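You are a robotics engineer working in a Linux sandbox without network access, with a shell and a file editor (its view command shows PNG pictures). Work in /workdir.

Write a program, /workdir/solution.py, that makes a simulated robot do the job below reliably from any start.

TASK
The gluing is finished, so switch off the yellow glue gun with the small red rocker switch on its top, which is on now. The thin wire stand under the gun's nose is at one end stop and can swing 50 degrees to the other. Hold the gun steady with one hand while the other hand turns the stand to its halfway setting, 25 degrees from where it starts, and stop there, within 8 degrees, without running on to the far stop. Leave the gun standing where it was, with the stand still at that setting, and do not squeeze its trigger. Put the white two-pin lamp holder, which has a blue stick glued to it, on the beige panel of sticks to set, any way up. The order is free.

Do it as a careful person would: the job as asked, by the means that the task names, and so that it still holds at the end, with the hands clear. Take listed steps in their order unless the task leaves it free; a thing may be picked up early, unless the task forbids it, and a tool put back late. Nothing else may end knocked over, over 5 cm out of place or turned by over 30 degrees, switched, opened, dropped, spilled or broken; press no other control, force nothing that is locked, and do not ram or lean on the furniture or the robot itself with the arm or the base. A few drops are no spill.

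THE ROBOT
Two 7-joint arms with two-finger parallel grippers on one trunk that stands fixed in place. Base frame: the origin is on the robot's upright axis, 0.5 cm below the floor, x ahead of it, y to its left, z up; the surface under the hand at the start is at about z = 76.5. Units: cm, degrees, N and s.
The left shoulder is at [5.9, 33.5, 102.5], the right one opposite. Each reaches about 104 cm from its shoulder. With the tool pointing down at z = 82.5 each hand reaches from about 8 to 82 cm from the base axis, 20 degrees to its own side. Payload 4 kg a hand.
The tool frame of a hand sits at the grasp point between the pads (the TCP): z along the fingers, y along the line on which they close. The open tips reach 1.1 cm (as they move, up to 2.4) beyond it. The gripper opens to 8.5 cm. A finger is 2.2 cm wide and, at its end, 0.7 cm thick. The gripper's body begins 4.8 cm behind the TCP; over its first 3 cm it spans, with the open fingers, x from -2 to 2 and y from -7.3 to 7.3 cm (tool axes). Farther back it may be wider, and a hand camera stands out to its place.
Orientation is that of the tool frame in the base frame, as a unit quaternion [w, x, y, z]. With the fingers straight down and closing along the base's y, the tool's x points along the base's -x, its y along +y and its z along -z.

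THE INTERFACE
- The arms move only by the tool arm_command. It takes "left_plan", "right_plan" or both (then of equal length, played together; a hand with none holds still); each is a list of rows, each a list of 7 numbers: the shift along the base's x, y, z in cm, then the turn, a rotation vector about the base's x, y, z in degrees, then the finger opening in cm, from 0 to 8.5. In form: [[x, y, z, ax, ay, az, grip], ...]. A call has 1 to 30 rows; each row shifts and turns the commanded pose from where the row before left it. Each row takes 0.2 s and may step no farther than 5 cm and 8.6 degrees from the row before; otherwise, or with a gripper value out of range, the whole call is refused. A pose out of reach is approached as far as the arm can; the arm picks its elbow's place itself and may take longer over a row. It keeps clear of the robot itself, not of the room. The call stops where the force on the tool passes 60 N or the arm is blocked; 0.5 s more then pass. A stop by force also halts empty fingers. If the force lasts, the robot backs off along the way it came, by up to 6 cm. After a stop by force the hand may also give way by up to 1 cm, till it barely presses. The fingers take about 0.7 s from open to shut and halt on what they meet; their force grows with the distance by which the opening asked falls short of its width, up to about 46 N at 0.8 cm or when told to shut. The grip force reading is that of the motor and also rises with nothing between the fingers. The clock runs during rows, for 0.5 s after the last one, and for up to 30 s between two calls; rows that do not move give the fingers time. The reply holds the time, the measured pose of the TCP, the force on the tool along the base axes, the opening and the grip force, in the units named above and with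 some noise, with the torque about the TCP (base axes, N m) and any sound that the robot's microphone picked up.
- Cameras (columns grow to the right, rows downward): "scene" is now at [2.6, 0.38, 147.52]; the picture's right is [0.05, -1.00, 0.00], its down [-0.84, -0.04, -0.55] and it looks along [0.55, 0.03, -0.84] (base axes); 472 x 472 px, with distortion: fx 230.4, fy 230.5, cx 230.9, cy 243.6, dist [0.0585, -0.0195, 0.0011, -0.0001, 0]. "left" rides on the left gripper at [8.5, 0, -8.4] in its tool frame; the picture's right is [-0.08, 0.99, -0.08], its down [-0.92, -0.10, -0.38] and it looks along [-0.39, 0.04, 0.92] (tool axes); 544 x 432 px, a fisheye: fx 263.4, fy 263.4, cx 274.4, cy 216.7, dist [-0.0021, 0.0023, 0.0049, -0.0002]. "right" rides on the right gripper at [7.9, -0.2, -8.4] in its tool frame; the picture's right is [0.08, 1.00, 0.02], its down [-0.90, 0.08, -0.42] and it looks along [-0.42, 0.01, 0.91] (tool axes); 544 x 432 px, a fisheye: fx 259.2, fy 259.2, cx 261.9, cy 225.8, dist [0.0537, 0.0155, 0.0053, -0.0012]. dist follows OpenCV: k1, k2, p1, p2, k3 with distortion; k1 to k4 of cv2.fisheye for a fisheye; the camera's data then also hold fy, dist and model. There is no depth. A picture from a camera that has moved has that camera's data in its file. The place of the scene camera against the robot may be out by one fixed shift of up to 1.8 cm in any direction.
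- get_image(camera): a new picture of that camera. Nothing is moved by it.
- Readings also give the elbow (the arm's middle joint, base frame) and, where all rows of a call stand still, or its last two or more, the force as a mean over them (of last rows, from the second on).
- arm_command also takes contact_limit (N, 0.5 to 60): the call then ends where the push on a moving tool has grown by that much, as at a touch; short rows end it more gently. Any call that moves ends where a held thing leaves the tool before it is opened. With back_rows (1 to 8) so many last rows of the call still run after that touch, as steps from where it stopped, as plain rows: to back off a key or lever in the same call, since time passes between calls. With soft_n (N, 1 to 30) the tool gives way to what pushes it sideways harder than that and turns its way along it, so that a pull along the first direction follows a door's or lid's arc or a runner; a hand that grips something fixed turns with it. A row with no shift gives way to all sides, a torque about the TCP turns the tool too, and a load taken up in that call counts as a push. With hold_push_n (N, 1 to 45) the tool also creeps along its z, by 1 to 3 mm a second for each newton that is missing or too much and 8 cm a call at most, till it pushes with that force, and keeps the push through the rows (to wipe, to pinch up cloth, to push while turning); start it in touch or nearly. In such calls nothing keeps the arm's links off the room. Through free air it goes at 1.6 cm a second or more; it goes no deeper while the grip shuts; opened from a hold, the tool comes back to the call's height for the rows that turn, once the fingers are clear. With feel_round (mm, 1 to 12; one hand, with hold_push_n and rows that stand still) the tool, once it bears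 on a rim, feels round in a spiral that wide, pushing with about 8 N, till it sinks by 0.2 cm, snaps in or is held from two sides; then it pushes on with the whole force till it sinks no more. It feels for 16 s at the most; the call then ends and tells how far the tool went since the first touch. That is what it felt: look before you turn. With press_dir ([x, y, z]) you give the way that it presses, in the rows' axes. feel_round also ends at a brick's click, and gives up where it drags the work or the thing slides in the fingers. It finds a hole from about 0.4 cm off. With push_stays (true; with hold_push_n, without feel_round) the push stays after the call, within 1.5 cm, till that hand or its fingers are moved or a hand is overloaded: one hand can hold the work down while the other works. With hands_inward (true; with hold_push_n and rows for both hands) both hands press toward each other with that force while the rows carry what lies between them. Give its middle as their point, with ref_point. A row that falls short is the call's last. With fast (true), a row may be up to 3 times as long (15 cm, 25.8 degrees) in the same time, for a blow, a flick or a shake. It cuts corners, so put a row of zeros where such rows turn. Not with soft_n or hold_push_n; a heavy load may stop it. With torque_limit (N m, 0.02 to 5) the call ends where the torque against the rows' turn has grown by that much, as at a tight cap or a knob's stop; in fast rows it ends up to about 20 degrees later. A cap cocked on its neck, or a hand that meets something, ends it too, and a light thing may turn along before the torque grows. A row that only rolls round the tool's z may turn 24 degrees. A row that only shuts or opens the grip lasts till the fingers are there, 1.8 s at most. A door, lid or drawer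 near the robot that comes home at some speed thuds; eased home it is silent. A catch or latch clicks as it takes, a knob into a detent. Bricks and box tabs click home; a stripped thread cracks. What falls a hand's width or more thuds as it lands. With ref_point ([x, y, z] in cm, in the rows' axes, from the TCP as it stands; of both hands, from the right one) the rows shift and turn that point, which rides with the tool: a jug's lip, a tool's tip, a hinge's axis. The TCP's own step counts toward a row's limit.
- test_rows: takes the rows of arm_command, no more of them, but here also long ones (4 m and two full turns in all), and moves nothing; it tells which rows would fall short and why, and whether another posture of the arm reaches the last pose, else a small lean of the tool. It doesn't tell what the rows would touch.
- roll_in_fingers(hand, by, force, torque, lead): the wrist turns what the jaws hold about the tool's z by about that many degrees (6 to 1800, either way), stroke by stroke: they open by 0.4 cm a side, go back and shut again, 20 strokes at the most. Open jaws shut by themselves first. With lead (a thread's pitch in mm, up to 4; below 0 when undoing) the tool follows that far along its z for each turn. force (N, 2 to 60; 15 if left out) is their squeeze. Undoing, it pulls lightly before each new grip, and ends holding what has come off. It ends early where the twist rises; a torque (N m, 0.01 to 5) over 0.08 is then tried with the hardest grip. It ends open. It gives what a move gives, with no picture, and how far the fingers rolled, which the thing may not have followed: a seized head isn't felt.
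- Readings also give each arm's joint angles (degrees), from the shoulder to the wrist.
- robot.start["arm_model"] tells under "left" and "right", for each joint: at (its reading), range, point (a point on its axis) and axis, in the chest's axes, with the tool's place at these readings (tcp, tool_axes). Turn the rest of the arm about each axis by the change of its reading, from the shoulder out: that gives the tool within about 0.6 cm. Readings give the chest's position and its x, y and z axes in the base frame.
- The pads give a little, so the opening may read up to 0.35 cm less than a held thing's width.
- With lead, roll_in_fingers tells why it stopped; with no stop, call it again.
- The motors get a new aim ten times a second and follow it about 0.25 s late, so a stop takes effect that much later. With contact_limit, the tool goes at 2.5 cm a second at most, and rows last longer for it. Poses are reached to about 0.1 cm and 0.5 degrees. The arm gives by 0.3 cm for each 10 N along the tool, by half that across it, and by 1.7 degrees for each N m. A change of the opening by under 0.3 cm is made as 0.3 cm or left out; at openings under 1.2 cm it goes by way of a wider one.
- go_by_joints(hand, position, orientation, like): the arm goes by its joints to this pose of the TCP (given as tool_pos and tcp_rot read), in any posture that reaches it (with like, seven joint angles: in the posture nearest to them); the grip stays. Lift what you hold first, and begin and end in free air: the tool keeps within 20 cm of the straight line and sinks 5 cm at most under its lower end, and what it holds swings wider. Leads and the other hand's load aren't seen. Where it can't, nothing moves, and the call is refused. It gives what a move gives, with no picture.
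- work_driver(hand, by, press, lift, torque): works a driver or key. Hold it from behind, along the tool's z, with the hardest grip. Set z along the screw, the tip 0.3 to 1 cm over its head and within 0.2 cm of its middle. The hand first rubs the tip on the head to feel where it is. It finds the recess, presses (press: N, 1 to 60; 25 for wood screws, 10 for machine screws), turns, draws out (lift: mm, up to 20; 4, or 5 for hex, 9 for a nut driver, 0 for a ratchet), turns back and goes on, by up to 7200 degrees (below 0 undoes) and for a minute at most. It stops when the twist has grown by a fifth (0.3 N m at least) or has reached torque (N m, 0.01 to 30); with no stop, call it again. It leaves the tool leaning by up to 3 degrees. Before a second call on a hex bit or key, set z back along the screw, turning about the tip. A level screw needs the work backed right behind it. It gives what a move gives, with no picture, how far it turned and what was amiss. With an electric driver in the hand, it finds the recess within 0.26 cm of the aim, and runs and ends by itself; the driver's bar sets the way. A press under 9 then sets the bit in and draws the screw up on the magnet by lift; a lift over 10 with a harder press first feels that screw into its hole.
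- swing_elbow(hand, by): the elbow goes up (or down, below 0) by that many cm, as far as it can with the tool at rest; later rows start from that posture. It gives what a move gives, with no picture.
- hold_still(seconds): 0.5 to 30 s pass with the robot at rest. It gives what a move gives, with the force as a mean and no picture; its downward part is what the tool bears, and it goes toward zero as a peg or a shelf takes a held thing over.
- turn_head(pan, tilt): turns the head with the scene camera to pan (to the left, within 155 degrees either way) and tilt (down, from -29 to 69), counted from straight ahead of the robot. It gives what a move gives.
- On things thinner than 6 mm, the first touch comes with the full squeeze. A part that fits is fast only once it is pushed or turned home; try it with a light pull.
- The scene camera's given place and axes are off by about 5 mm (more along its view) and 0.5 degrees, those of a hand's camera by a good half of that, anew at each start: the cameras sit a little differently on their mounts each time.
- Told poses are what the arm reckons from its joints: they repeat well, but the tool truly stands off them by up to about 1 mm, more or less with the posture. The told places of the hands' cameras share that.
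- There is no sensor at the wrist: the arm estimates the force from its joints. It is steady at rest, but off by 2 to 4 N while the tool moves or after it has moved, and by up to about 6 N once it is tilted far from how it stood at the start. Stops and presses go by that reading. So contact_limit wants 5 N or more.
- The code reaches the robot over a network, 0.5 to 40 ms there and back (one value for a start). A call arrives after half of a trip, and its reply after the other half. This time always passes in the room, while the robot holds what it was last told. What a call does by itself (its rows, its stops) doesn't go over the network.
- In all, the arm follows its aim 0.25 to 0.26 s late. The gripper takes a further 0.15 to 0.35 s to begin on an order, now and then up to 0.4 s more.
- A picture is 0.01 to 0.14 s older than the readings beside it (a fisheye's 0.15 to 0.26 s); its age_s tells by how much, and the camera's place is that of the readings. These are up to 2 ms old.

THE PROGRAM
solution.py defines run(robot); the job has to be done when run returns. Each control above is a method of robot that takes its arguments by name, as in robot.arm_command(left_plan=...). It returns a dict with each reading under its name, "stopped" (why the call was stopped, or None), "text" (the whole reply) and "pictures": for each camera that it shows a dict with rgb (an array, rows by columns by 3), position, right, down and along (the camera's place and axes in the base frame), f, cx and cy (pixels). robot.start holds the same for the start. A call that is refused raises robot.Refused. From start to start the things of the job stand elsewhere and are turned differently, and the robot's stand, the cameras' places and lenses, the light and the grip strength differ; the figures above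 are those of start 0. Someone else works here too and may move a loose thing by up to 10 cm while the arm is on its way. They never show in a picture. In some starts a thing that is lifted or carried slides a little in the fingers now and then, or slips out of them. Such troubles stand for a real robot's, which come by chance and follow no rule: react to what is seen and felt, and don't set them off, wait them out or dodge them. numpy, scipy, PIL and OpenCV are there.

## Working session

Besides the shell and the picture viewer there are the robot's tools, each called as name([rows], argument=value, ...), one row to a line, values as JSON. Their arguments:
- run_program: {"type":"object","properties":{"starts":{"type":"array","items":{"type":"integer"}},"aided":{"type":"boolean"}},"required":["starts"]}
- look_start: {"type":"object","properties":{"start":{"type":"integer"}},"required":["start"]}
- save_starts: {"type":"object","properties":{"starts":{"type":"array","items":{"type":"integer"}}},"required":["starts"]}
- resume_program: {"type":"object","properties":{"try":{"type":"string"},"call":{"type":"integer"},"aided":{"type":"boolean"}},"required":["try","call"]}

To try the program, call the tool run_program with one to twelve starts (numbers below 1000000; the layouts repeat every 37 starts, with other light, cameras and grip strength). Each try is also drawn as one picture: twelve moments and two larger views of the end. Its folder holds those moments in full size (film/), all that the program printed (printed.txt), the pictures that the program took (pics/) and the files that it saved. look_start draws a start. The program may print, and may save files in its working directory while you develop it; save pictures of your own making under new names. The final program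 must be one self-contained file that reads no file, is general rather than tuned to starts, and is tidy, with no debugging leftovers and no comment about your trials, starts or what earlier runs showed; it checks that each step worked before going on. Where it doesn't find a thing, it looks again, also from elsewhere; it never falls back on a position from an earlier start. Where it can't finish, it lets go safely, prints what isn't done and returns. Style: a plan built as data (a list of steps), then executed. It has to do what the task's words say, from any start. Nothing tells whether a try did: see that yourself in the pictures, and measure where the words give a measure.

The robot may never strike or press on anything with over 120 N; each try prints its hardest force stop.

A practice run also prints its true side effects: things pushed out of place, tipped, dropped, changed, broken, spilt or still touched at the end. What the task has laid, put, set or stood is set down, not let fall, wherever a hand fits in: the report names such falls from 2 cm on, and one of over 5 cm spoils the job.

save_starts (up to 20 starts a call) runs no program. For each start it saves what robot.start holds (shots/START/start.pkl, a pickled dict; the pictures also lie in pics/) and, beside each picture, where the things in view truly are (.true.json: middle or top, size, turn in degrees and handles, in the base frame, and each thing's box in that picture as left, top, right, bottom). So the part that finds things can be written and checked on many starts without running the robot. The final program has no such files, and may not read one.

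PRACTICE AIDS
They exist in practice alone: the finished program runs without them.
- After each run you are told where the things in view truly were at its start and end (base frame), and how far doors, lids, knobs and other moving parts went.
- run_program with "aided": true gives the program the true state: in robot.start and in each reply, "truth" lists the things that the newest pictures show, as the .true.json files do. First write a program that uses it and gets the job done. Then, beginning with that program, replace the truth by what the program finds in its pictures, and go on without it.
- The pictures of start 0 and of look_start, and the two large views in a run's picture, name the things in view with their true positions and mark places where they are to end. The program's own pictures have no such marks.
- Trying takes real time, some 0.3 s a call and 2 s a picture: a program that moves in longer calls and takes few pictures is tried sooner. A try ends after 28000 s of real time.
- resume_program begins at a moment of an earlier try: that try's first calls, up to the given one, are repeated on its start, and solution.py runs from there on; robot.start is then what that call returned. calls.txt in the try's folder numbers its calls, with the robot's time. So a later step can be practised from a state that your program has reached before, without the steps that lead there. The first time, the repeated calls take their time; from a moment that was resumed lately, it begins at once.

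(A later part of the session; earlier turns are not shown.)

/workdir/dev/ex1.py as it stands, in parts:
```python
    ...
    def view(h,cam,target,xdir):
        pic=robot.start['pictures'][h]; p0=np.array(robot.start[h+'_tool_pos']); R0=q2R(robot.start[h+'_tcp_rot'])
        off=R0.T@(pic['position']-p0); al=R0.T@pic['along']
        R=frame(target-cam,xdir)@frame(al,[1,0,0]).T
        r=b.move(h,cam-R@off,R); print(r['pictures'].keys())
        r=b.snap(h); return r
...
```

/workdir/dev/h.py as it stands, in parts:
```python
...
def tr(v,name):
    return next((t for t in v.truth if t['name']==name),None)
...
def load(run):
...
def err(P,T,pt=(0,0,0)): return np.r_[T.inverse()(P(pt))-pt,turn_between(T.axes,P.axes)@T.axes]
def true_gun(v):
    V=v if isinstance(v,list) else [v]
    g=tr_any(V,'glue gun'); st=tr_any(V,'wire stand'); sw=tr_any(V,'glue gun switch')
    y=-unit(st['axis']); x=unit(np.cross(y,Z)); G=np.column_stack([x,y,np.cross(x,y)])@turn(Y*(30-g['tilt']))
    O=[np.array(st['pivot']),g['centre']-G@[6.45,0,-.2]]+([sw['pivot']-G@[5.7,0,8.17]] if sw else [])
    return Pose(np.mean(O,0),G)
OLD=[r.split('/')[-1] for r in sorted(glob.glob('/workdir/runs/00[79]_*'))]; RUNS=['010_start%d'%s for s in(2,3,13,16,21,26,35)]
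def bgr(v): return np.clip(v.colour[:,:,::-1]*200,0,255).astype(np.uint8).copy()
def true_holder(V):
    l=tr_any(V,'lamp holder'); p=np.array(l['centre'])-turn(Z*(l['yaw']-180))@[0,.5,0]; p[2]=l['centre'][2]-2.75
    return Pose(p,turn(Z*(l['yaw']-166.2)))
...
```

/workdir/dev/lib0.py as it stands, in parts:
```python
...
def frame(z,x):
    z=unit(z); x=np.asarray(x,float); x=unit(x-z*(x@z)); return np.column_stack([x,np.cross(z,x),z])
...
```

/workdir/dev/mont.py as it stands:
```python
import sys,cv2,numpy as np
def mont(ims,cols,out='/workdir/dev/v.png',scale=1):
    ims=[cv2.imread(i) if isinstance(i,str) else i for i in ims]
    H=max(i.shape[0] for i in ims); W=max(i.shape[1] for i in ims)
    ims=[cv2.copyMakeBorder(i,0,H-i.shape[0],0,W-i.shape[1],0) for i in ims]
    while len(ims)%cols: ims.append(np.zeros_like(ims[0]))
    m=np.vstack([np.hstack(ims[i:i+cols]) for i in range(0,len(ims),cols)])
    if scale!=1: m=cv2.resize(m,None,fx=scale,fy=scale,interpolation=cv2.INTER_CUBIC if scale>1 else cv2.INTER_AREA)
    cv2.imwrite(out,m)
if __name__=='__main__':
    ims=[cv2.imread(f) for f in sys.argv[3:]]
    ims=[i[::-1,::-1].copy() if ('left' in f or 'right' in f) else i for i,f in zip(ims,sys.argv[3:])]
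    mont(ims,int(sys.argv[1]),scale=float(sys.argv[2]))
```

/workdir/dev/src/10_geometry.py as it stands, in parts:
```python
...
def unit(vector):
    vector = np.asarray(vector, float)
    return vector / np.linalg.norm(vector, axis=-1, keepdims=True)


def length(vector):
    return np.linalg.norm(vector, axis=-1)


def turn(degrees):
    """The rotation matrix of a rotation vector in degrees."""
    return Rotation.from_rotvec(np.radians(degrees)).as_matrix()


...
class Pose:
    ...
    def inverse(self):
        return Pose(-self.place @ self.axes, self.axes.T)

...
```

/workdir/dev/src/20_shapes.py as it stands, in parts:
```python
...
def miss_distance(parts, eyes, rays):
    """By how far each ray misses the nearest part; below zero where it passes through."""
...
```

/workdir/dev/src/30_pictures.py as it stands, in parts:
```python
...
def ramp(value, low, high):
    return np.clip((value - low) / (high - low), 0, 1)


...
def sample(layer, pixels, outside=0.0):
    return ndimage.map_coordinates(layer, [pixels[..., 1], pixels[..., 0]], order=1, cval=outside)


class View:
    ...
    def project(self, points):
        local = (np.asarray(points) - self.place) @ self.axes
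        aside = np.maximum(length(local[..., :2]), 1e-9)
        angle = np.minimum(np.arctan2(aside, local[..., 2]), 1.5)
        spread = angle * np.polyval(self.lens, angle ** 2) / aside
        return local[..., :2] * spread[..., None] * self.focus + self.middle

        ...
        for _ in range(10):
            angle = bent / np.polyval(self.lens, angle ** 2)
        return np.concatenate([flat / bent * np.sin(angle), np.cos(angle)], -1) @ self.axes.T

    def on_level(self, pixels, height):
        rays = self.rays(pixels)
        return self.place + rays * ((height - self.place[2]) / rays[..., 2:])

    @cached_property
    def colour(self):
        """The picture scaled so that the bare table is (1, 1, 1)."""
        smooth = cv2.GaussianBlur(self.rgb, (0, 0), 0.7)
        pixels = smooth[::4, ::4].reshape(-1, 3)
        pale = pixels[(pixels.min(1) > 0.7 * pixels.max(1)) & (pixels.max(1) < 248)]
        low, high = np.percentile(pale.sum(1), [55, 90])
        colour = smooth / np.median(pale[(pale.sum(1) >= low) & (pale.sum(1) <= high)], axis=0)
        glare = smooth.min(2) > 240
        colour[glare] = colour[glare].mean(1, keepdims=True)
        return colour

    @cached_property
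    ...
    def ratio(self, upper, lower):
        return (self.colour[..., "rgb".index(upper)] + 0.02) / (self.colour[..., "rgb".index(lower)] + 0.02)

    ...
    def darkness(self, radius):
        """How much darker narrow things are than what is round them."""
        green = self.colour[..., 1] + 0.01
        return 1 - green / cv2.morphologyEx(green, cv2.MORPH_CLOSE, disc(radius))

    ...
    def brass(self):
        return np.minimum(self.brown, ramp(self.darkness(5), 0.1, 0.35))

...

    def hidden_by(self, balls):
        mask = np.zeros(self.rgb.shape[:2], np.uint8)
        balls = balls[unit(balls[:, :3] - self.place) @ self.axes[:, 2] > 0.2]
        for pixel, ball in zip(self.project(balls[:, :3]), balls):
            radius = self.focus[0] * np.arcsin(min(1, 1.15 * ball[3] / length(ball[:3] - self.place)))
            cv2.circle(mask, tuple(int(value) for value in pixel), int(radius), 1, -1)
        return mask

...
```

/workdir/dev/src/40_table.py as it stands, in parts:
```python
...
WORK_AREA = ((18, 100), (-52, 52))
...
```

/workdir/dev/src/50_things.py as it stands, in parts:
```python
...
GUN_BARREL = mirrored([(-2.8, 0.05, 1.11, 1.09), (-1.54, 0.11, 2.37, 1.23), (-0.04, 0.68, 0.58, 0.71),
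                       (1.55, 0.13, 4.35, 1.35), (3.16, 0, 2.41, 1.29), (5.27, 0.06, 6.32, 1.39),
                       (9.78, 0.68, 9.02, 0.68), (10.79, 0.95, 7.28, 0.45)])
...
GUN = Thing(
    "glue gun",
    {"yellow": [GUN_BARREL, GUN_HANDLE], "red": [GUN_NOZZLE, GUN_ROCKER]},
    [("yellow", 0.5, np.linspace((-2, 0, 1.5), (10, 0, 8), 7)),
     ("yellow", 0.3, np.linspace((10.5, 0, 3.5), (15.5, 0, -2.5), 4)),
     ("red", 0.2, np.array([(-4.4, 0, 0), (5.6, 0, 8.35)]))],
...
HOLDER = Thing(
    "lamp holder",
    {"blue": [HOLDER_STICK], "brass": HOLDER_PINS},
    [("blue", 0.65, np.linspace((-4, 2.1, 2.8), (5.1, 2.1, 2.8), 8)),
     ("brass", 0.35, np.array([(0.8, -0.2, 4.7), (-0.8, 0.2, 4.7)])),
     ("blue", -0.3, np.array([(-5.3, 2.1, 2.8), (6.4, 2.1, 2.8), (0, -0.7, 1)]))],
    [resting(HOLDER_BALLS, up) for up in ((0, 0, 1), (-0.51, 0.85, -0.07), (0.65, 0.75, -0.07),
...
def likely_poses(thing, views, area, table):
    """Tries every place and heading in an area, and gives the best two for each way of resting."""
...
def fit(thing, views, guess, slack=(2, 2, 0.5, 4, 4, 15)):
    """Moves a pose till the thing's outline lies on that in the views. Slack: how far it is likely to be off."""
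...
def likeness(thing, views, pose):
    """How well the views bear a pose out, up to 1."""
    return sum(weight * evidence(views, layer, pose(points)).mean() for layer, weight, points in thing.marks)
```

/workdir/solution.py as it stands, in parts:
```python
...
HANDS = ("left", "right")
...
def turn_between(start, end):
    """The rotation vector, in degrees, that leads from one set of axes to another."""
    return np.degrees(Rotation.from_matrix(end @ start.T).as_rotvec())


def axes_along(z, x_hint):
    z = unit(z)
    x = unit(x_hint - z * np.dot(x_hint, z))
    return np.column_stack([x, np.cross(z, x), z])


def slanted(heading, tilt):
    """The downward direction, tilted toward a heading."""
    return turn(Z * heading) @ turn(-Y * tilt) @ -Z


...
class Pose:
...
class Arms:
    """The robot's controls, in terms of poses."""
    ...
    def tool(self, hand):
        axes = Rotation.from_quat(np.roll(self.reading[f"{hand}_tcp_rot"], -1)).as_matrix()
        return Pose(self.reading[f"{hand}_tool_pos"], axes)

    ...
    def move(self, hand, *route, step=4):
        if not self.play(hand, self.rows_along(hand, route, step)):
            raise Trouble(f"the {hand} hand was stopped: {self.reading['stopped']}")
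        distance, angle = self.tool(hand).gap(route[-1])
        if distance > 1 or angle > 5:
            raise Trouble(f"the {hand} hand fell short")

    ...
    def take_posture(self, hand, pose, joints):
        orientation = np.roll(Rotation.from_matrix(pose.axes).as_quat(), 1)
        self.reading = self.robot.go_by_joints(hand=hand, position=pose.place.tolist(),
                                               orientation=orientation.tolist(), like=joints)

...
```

View /workdir/dev/v.png

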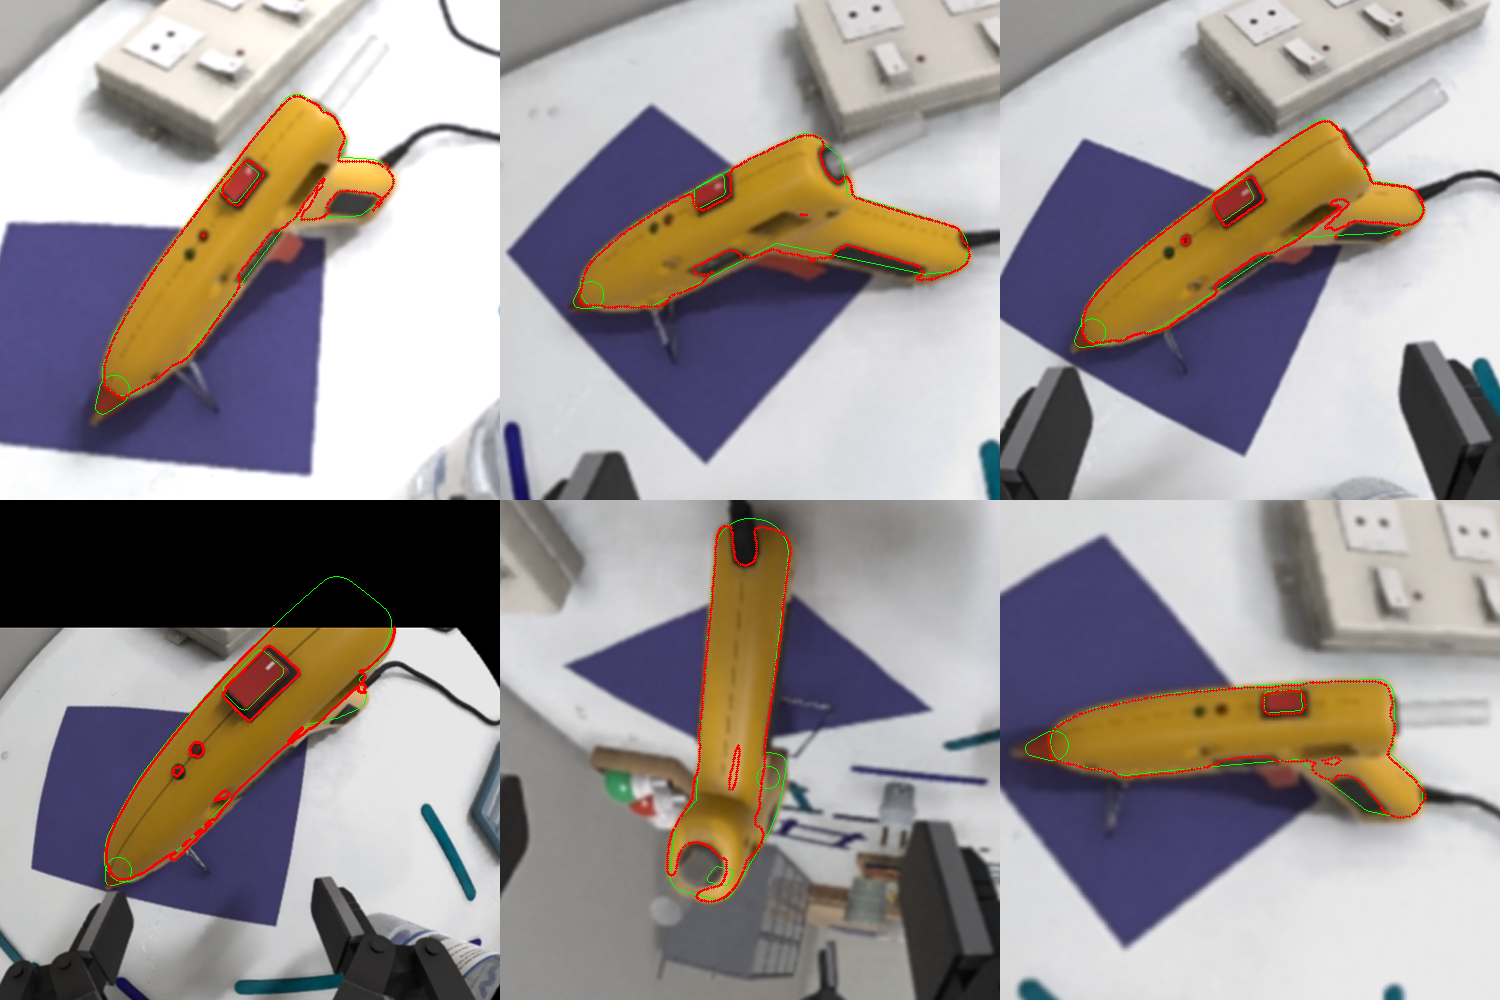

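```bash
cd /workdir/dev && python3 - <<'E'
p='src/30_pictures.py'; s=open(p).read()
s=s.replace('''    def hidden_by(self, balls):''','''    @cached_property
    def white(self):
        return np.minimum(ramp(self.brightness, 0.25, 0.45), ramp(self.colour.min(2) / (self.colour.max(2) + 0.01), 0.7, 0.82))

    def hidden_by(self, balls):''')
s=s.replace('''        return np.minimum(self.brown, ramp(self.darkness(5), 0.1, 0.35))''','''        return np.minimum(ramp(self.ratio("b", "r"), 0.97, 0.85), ramp(self.darkness(5), 0.1, 0.35))''')
open(p,'w').write(s)
p='src/50_things.py'; s=open(p).read()
s=s.replace('''    [("blue", 0.65, np.linspace((-4, 2.1, 2.8), (5.1, 2.1, 2.8), 8)),
     ("brass", 0.35, np.array([(0.8, -0.2, 4.7), (-0.8, 0.2, 4.7)])),
     ("blue", -0.3, np.array([(-5.3, 2.1, 2.8), (6.4, 2.1, 2.8), (0, -0.7, 1)]))],''','''    [("blue", 0.45, np.array([(x, 2.1, 2.8) for x in (-4.1, -3.1, -2.1, 2.2, 3.2, 4.2, 5.2)])),
     ("brass", 0.25, np.array([(0.8, -0.2, 4.7), (-0.8, 0.2, 4.7)])),
     ("white", 0.3, np.array([(1, 0, 0.8), (-1, 0, 0.8), (0, -1, 0.8), (0, -1, 2.8)])),
     ("blue", -0.15, np.array([(-5.2, 2.1, 2.8), (6.3, 2.1, 2.8)])),
     ("brass", -0.25, np.array([(2.2, -0.5, 4.7), (-2.2, 0.5, 4.7), (0, -1.6, 4.7)]))],''')
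open(p,'w').write(s)
E
cat > t11.py <<'E'
from h import *
for r in (RUNS+OLD[:4])[int(sys.argv[1])::2]:
    V=load(r); new=r>'010'; W=V[:8 if new else 9]; t=V.table
    thing,T,close=HOLDER,true_holder(V),V[12:15 if new else 14]
    C=list(likely_poses(thing,W,WORK_AREA,t))
    F=[fit(thing,W,c,(1,1,.1,2,2,10)) for c in C]; L=np.array([likeness(thing,W,f) for f in F]); P=F[L.argmax()]
    print(r,L,err(P,T))
    area=[(c-13,c+13) for c in T.place[:2]]
    C=list(likely_poses(thing,close,area,t))
    F=[fit(thing,close,c,(1,1,.1,2,2,10)) for c in C]; L=np.array([likeness(thing,close,f) for f in F]); P=F[L.argmax()]
    print('    close',L,err(P,T))
E
export OMP_NUM_THREADS=1 OPENBLAS_NUM_THREADS=1; python3 t11.py 0 > a.txt & python3 t11.py 1 > b.txt; wait; cat a.txt b.txt
```

```text
010_start2 [0.79 0.63 0.51 0.49 0.55 0.49 0.64 0.63 0.64 0.64] [ 0.16  0.05 -0.1  -1.86 -0.23  0.22]
    close [0.98 0.74 0.66 0.44 0.65 0.57 0.66 0.66 0.61 0.66] [ 0.12  0.11  0.14 -0.48 -0.22  0.17]
010_start13 [0.76 0.64 0.54 0.57 0.59 0.53 0.65 0.69 0.63 0.63] [ 0.01  0.03 -0.11 -0.59  0.54  0.29]
    close [0.98 0.74 0.78 0.67 0.66 0.37 0.66 0.66 0.64 0.66] [ 0.11 -0.01 -0.18 -1.14 -0.04 -0.04]
010_start21 [0.79 0.65 0.53 0.55 0.57 0.5  0.64 0.66 0.66 0.64] [ 0.01 -0.08  0.01 -1.26 -0.49  0.09]
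    close [0.98 0.74 0.7  0.5  0.62 0.46 0.66 0.47 0.66 0.65] [-0.09 -0.1   0.05 -1.46 -0.23 -0.  ]
010_start35 [0.76 0.65 0.58 0.49 0.57 0.56 0.66 0.66 0.65 0.66] [-0.02 -0.04  0.01 -0.32 -0.73  0.16]
    close [0.98 0.74 0.65 0.67 0.63 0.41 0.64 0.66 0.64 0.66] [ 0.02 -0.11  0.01 -1.27 -0.31  0.08]
007_start5 [0.8  0.61 0.52 0.55 0.61 0.51 0.64 0.64 0.61 0.65] [-0.01 -0.   -0.1  -0.32 -0.36 -0.65]
    close [0.98 0.73 0.56 0.55 0.66 0.51 0.73 0.72 0.62 0.68] [ 0.17 -0.14  0.47 -0.54 -0.44 -0.3 ]
009_start16 [0.71 0.64 0.59 0.53 0.55 0.57 0.71 0.67 0.65 0.66] [ 10.03  23.15   1.55 -67.29 -25.08  33.77]
    close [0.98 0.73 0.63 0.66 0.64 0.51 0.79 0.73 0.74 0.56] [ 0.09  0.07 -0.17 -1.12 -0.7  -0.13]
010_start3 [0.68 0.59 0.55 0.53 0.57 0.46 0.64 0.62 0.61 0.64] [ 0.11  0.08 -0.01 -0.28  0.96  0.52]
    close [0.98 0.74 0.69 0.51 0.68 0.59 0.64 0.71 0.65 0.63] [ 0.11 -0.    0.07 -1.35 -0.25  0.11]
010_start16 [0.83 0.68 0.58 0.55 0.58 0.55 0.68 0.67 0.59 0.62] [ 0.05 -0.07 -0.04 -2.26 -0.06  0.15]
    close [0.98 0.74 0.66 0.45 0.62 0.61 0.63 0.66 0.59 0.65] [ 0.03 -0.06 -0.02 -1.48 -0.32 -0.1 ]
010_start26 [0.74 0.64 0.57 0.56 0.51 0.56 0.65 0.68 0.65 0.68] [ 0.07  0.02 -0.14 -0.02  0.42  0.27]
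    close [0.98 0.74 0.73 0.53 0.63 0.54 0.66 0.66 0.66 0.64] [ 0.02 -0.05 -0.06 -1.13 -0.37 -0.12]
007_start2 [0.71 0.61 0.56 0.46 0.56 0.56 0.66 0.65 0.65 0.64] [ 0.24  0.32 -0.35  0.88  1.58  0.39]
    close [0.98 0.66 0.82 0.58 0.66 0.59 0.8  0.71 0.71 0.73] [ 0.36  0.54 -0.75  0.27 -1.98 -0.53]
009_start13 [0.69 0.61 0.64 0.53 0.57 0.55 0.66 0.65 0.68 0.66] [ 0.19 -0.21  0.01 -5.46  0.55  0.36]
    close [0.98 0.61 0.65 0.7  0.59 0.57 0.79 0.44 0.73 0.68] [ 0.11 -0.09 -0.09 -1.28 -0.65 -0.27]
```

```bash
cd /workdir/dev && python3 - <<'E'
p='src/30_pictures.py'; s=open(p).read()
s=s.replace('''    def hidden_by(self, balls):''','''    @cached_property
    def wire(self):
        """Thin lines of any colour."""
        ground = cv2.medianBlur(self.rgb.astype(np.uint8), 15).astype(np.float32)
        contrast = length(cv2.GaussianBlur(self.rgb, (0, 0), 0.7) - ground) / (length(ground) + 20)
        return cv2.GaussianBlur(ramp(contrast, 0.04, 0.2), (0, 0), 1.2)

    def hidden_by(self, balls):''')
open(p,'w').write(s)
E
cat > src/55_stand.py <<'E'

def stand_wire(angle):
    """Points along the stand's leg on the robot's side and along its foot bar, in the gun's frame."""
    foot = (-0.25, -3.45, -3.95)
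    return np.vstack([np.linspace((0, -1.8, 0), foot, 40), np.linspace(foot, (-0.25, 0, -3.95), 35)]) @ turn(Y * angle)


def stand_angle(view, gun):
    """The stand's angle from its upright stop, or None if the view does not show the wire."""
    angles = np.arange(-12, 60, 0.25)
    points = np.array([stand_wire(angle)[10::2] for angle in angles])
    eye = gun.inverse()(view.place)
    free = miss_distance([GUN_BARREL], eye, unit(points.reshape(-1, 3) - eye)).reshape(len(angles), -1) > 0.25
    pixels = view.project(gun(points))
    seen = free * sample(view.usable, pixels)
    scores = ndimage.gaussian_filter1d((seen * sample(view.wire, pixels)).sum(1) / (seen.sum(1) + 2), 2)
    return angles[scores.argmax()] if scores.max() > 0.25 else None


E
cat > t14.py <<'E'
from h import *
ims=[]
def show(v,G,a):
    p=G((.5,-2.5,-2.5)); c=v.project(p); s=260*3.5/length(v.place-p); k=130/s
    M=np.array([[k,0,130-c[0]*k],[0,k,130-c[1]*k]])
    im=bgr(v).astype(float)*1.6; im[v.usable<.5]+=[0,30,0]
    im=cv2.warpAffine(im.clip(0,255).astype(np.uint8),M,(260,260),flags=cv2.INTER_CUBIC)
    if a is not None:
        for q in v.project(G(stand_wire(a)[::6])): cv2.circle(im,tuple((M@[*q,1]).astype(int)),1,(0,0,255),-1)
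    return im
if __name__=='__main__':
  V=load('008_start2')
  for v in V:
    T=true_gun(v); G=fit(GUN,[V[0],v],T); a=stand_angle(v,G)
    print(tr(v,'wire stand')['now'],a,stand_angle(v,T),err(G,T)); ims.append(show(v,G,a))
  for r in RUNS:
    V=load(r); G=fit(GUN,V[8:12],true_gun(V)); A=[stand_angle(v,G) for v in V[8:12]]; print(A); ims.append(show(V[11],G,A[-1]))
  mont(ims,7)
E
python3 t14.py
```

```text
0.0 -0.5 -5.5 [-0.3   0.    0.39 -0.57  0.05 -0.23]
0.0 1.25 -1.25 [-0.15 -0.01 -0.08 -0.85 -0.05 -0.33]
0.0 2.0 0.0 [-0.08 -0.    0.04 -0.43  0.66  0.13]
0.1 1.25 -0.5 [-0.05  0.02  0.01 -0.77  0.2  -0.36]
2.3 4.75 2.5 [-0.09  0.02 -0.01 -0.11 -0.18 -0.08]
6.7 11.5 7.75 [ 0.   -0.02  0.01 -0.13 -0.1   0.16]
11.8 None 13.25 [ 0.02 -0.05 -0.04 -0.34  0.11  0.27]
17.4 17.25 16.25 [-0.02 -0.02  0.04 -0.26  0.92  0.01]
25.4 25.75 24.0 [-0.05 -0.03  0.05 -0.03  1.52  0.62]
28.0 27.0 26.25 [-0.03  0.02  0.06  0.24  0.55  0.18]
35.1 33.75 33.25 [-0.01  0.01  0.03  0.42  0.52  0.38]
41.2 41.25 40.0 [-0.01  0.01  0.03 -0.04  1.13 -0.02]
41.3 42.0 40.0 [-0.1  -0.06  0.06 -0.41  0.75  0.16]
41.3 42.0 39.25 [-0.24  0.01  0.36  1.68  1.38  1.68]
[np.float64(-1.5), np.float64(-1.5), np.float64(-1.25), np.float64(-1.0)]
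[np.float64(-1.25), np.float64(-1.25), np.float64(-1.25), np.float64(-1.0)]
[np.float64(-1.5), np.float64(-2.0), np.float64(-1.0), np.float64(-0.5)]
[np.float64(-1.25), np.float64(-3.5), np.float64(-1.25), np.float64(-0.25)]
[np.float64(-1.25), np.float64(-3.25), np.float64(-0.75), np.float64(0.25)]
[np.float64(-0.75), np.float64(-1.75), np.float64(-0.75), np.float64(-1.25)]
[np.float64(-1.0), np.float64(-1.25), np.float64(-1.5), np.float64(0.5)]
```

View /workdir/dev/v.png

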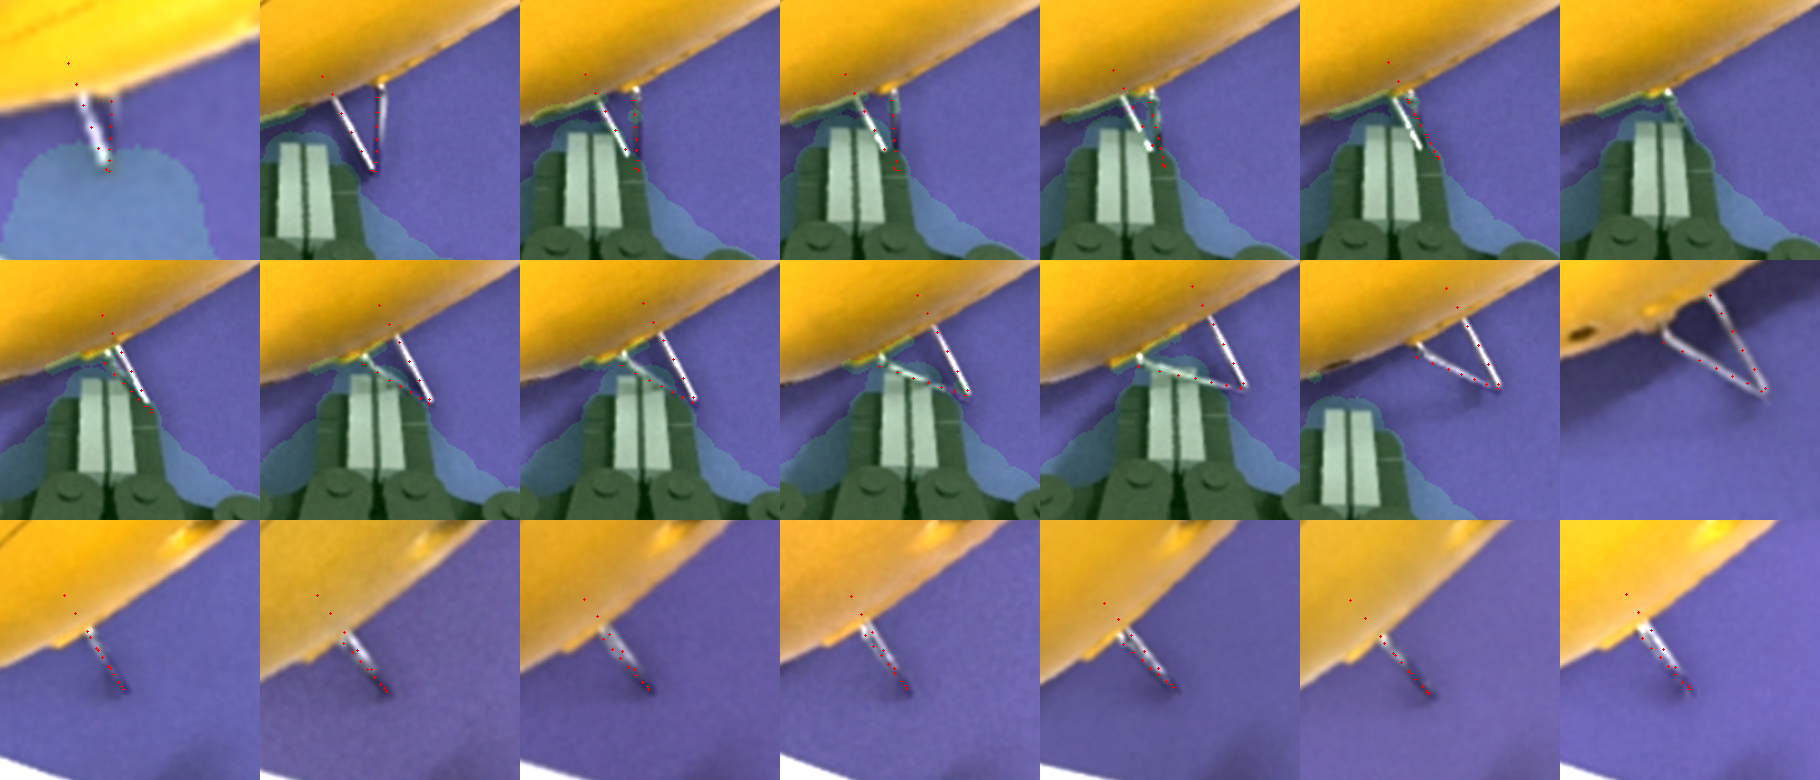

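```bash
cd /workdir/dev && sed -i 's/-0.25, -3.45/-0.3, -3.45/; s/(-0.25, 0, -3.95)/(-0.3, 0, -3.95)/' src/55_stand.py
cat > ex7.py <<'E'
def run(robot):
    A=Arms(robot)
    for h in HANDS:
        T=A.tool(h); A.move(h,Pose([*T.place[:2],114],T.axes))
    LP=lambda x,y,z,hd,t,a=0:Pose((x,y,z),axes_along(slanted(hd,t),turn(Z*a)@X))
    A.take_posture('right',LP(55,-42,112,50,30,-90),[0,20,0,80,0,60,-90])
    A.take_posture('left',LP(50,38,112,-25,30),[0,20,0,80,0,60,0])
    def test(*route):
        rows=[[*map(float,b.place-a.place),*map(float,turn_between(a.axes,b.axes)),8.5] for a,b in zip([A.tool('left'),*route],route)]
        r=robot.test_rows(left_plan=rows); print({k:v for k,v in r.items() if k!='pictures'})
    for P in(LP(34,20,112,-10,28),LP(46,0,112,-15,25),LP(68,2,110,-20,28),LP(72,12,100,-20,15,-90)):
        A.move('left',P); print(A.reading['left_joint angles'],A.reading['left_elbow'])
    test(LP(76,12,80,-20,12,-90),LP(27,-14,80,-20,12,-90))
    test(LP(76,12,80,-20,12,-120),LP(27,-14,80,0,25,-30))
    test(LP(76,12,80,-20,12,-90),LP(25,19,80,0,20,-90))
    test(LP(76,12,80,-20,12,120),LP(25,0,80,0,20,60))
    test(LP(86,12,80,-20,0,-90))
E
cat src/*.py ex7.py > ../solution.py
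```

```text
(no output)
```

run_program(starts=[2], aided=true)

```text
start 2: the program ran to its end; ended at 29 s after 13 calls; force stops 0; side effects: none; picture: runs/011_start2/film.png
truly, at the start (base frame, cm): glue gun middle [86.0, -8.1, 80.4], turned 87.0 degrees; wire stand middle [86.4, -1.5, 77.8], turned to 0.0 degrees (shut 0.0, open 50.0); lamp holder middle [78.2, 15.4, 79.3], turned 164.0 degrees; stick panel middle [48.2, -12.9, 76.8], turned 157.0 degrees; lid middle [46.4, -34.6, 97.6], turned 12.0 degrees; stick lamp shade middle [44.0, 27.7, 81.0], turned -26.0 degrees; water bottle middle [46.4, -34.6, 87.2], turned 12.0 degrees; popsicle stick middle [54.0, 1.4, 76.7], turned -146.0 degrees; popsicle stick middle [62.6, -13.0, 76.7], turned 62.0 degrees; popsicle stick middle [65.2, -3.5, 76.7], turned 146.0 degrees; hot glue stick middle [63.8, -28.1, 77.5], turned -86.0 degrees; hot glue stick middle [65.5, -28.1, 77.5], turned -84.0 degrees; refill tray middle [66.4, -28.0, 77.4], turned -85.0 degrees; hot glue stick middle [67.3, -28.1, 77.5], turned -86.0 degrees; popsicle stick middle [69.1, -18.0, 76.7], turned -14.0 degrees; hot glue stick middle [68.9, -27.6, 77.5], turned -84.0 degrees
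truly, at the end (base frame, cm): glue gun middle [86.0, -8.1, 80.4], turned 87.0 degrees; wire stand middle [86.4, -1.5, 77.8], turned to 0.0 degrees (shut 0.0, open 50.0); lamp holder middle [78.2, 15.4, 79.3], turned 164.0 degrees; stick panel middle [48.2, -12.9, 76.8], turned 157.0 degrees; lid middle [46.4, -34.6, 97.6], turned 12.0 degrees; square-ended popsicle stick middle [78.8, 17.0, 79.4], turned -2.0 degrees; popsicle stick middle [76.6, 11.0, 76.7], turned 175.0 degrees; popsicle stick middle [65.2, -3.5, 76.7], turned 146.0 degrees; water bottle middle [46.4, -34.6, 87.2], turned 12.0 degrees; hot glue stick middle [85.9, -11.7, 88.9], turned 87.0 degrees; glue gun trigger middle [85.9, -8.7, 81.9], turned to -0.0 degrees (shut 0.0, open 20.0); popsicle stick middle [54.0, 1.4, 76.7], turned -146.0 degrees; square stick frame middle [89.3, 25.9, 76.8], turned -52.0 degrees; drip card middle [89.5, -1.7, 76.7], its own corners [[76.7, -1.8, 76.6], [85.3, -13.8, 76.7], [102.4, -1.6, 76.6], [93.7, 10.4, 76.6]], 100% lying open; wooden peg middle [58.0, -46.5, 77.1], turned -80.0 degrees; beige peg jaw middle [58.7, -46.2, 77.1], turned to -0.0 degrees (shut 0.0, open 19.0)
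truly, parts that move: wire stand turns from 0 (shut) to 50 (open) degrees: 0 at the start, 0 to 0 on the way, 0 at the end; beige peg jaw turns from 0 (shut) to 19 (open) degrees: -0 at the start, -0 to -0 on the way, -0 at the end; brown peg jaw turns from 0 (shut) to 19 (open) degrees: -0 at the start, -0 to -0 on the way, -0 at the end; glue gun trigger turns from 0 (shut) to 20 (open) degrees: -0 at the start, -0 to -0 on the way, -0 at the end
: [86.0, -8.1, 80.4], 'size': [21.6, 3.4, 15.3], 'yaw': 87.0, 'tilt': 30, 'foot_top_z': [68.3, 92.5]}, {'name': 'wire stand', 'centre': [86.4, -1.5, 77.8], 'handles': [[83.7, -1.3, 78.8]], 'moves': 'turns', 'axis': [-1.0, 0.07, 0.02], 'pivot': [86.4, -1.7, 80.6], 'now': 0.0, 'shut_open': [0.0, 50.0]}, {'name': 'lamp holder', 'centre': [78.2, 15.4, 79.3], 'size': [3.3, 4.3, 5.5], 'yaw': 164.0, 'tilt': 180, 'foot_top_z': [76.6, 82.1]}, {'name': 'stick panel', 'centre': [48.2, -12.9, 76.8], 'size': [11.1, 11.2, 0.4], 'yaw': 157.0, 'tilt': 0, 'foot_top_z': [76.6, 77.0]}, {'name': 'lid', 'centre': [46.4, -34.6, 97.6], 'size': [3.2, 3.2, 1.3], 'yaw': 12.0, 'tilt': 0, 'foot_top_z': [96.9, 98.2]}, {'name': 'square-ended popsicle stick', 'centre': [78.8, 17.0, 79.4], 'size': [10.2, 1.2, 0.2], 'yaw': -2.0, 'tilt': 0, 'foot_top_z': [79.3, 79.5]}, {'name': 'popsicle stick', 'centre': [76.6, 11.0, 76.7], 'size': [11.2, 1.2, 0.2], 'yaw': 175.0, 'tilt': 0, 'foot_top_z': [76.6, 76.8]}, {'name': 'popsicle stick', 'centre': [65.2, -3.5, 76.7], 'size': [11.2, 1.3, 0.2], 'yaw': 146.0, 'tilt': 0, 'foot_top_z': [76.6, 76.8]}, {'name': 'water bottle', 'centre': [46.4, -34.6, 87.2], 'size': [6.4, 6.4, 21.3], 'yaw': 12.0, 'tilt': 0, 'foot_top_z': [76.6, 97.9]}, {'name': 'hot glue stick', 'centre': [85.9, -11.7, 88.9], 'size': [10.0, 1.1, 1.1], 'yaw':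 87.0, 'tilt': 30, 'foot_top_z': [85.9, 91.9]}, {'name': 'glue gun trigger', 'centre': [85.9, -8.7, 81.9], 'handles': [[85.9, -9.0, 80.4]], 'moves': 'turns', 'axis': [-1.0, 0.07, 0.02], 'pivot': [86.1, -6.6, 83.8], 'now': -0.0, 'shut_open': [0.0, 20.0]}, {'name': 'popsicle stick', 'centre': [54.0, 1.4, 76.7], 'size': [11.2, 1.4, 0.2], 'yaw': -146.0, 'tilt': 0, 'foot_top_z': [76.6, 76.8]}, {'name': 'square stick frame', 'centre': [89.3, 25.9, 76.8], 'size': [11.4, 11.5, 0.4], 'yaw': -52.0, 'tilt': 0, 'foot_top_z': [76.6, 77.0]}, {'name': 'drip card', 'centre': [89.5, -1.7, 76.7], 'corners': [[102.4, -1.6, 76.6], [93.7, 10.4, 76.6], [76.7, -1.8, 76.6], [85.3, -13.8, 76.7]], 'top_z': 76.9, 'own_corners': [[76.7, -1.8, 76.6], [85.3, -13.8, 76.7], [102.4, -1.6, 76.6], [93.7, 10.4, 76.6]], 'lies_open': 1.0}, {'name': 'wooden peg', 'centre': [58.0, -46.5, 77.1], 'size': [6.7, 0.8, 0.9], 'yaw': -80.0, 'tilt': 0, 'foot_top_z': [76.6, 77.5]}, {'name': 'beige peg jaw', 'centre': [58.7, -46.2, 77.1], 'handles': [[59.6, -49.1, 77.1]], 'moves': 'turns', 'axis': [0.0, 0.0, -1.0], 'pivot': [58.4, -46.5, 76.6], 'now': -0.0, 'shut_open': [0.0, 19.0]}]}
```

```bash
cd /workdir && sed "s/, 'truth'.*//" runs/011_start2/printed.txt | cut -c1-600
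```

```text
[-15.6, -24.6, -29.0, 114.1, -10.9, 59.5, -12.3] [-11.3, 28.79, 140.61]
[5.2, 21.9, -61.3, 82.5, 39.1, 71.3, -71.2] [21.19, 32.49, 141.69]
[6.2, 43.3, -55.7, 54.2, 47.8, 72.0, -51.8] [34.41, 30.71, 133.51]
[-2.7, 57.8, -67.9, 47.4, 57.1, 83.2, 49.6] [41.21, 35.61, 125.4]
{'stopped': None, 'text': 'every row is in reach', 'every row is in reach': ''
{'stopped': None, 'text': 'every row is in reach', 'every row is in reach': ''
{'stopped': None, 'text': 'left hand would fall short: row 2 (row 2: joint 4 at its end (1 is at the shoulder); short by 8.1 cm and 2.0 degrees; no clear posture reaches the last pose from here; it does with the tool turned by [10.0, 11.0, 4.0] degrees about the base axes)', 'left hand would fall short': 'row 2 (row 2: joint 4 at its end (1 is at the shoulder); short by 8.1 cm and 2.0 degrees; no clear posture reaches the last pose from here; it does with the tool turned by [10.0, 11.0, 4.0] degrees about the base axes)'
{'stopped': None, 'text': 'left hand would fall short: row 1, 2 (row 1: joint 7 at its end (1 is at the shoulder); short by 2.8 cm and 21.0 degrees; another posture of the arm reaches the last pose)', 'left hand would fall short': 'row 1, 2 (row 1: joint 7 at its end (1 is at the shoulder); short by 2.8 cm and 21.0 degrees; another posture of the arm reaches the last pose)'
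{'stopped': None, 'text': 'left hand would fall short: row 1 (row 1: joint 4 at its end (1 is at the shoulder); short by 12.7 cm and 8.0 degrees; no clear posture reaches the last pose from here; it does with the tool turned by [0.0, -30.0, 0.0] degrees about the base axes)', 'left hand would fall short': 'row 1 (row 1: joint 4 at its end (1 is at the shoulder); short by 12.7 cm and 8.0 degrees; no clear posture reaches the last pose from here; it does with the tool turned by [0.0, -30.0, 0.0] degrees about the base axes)'
```

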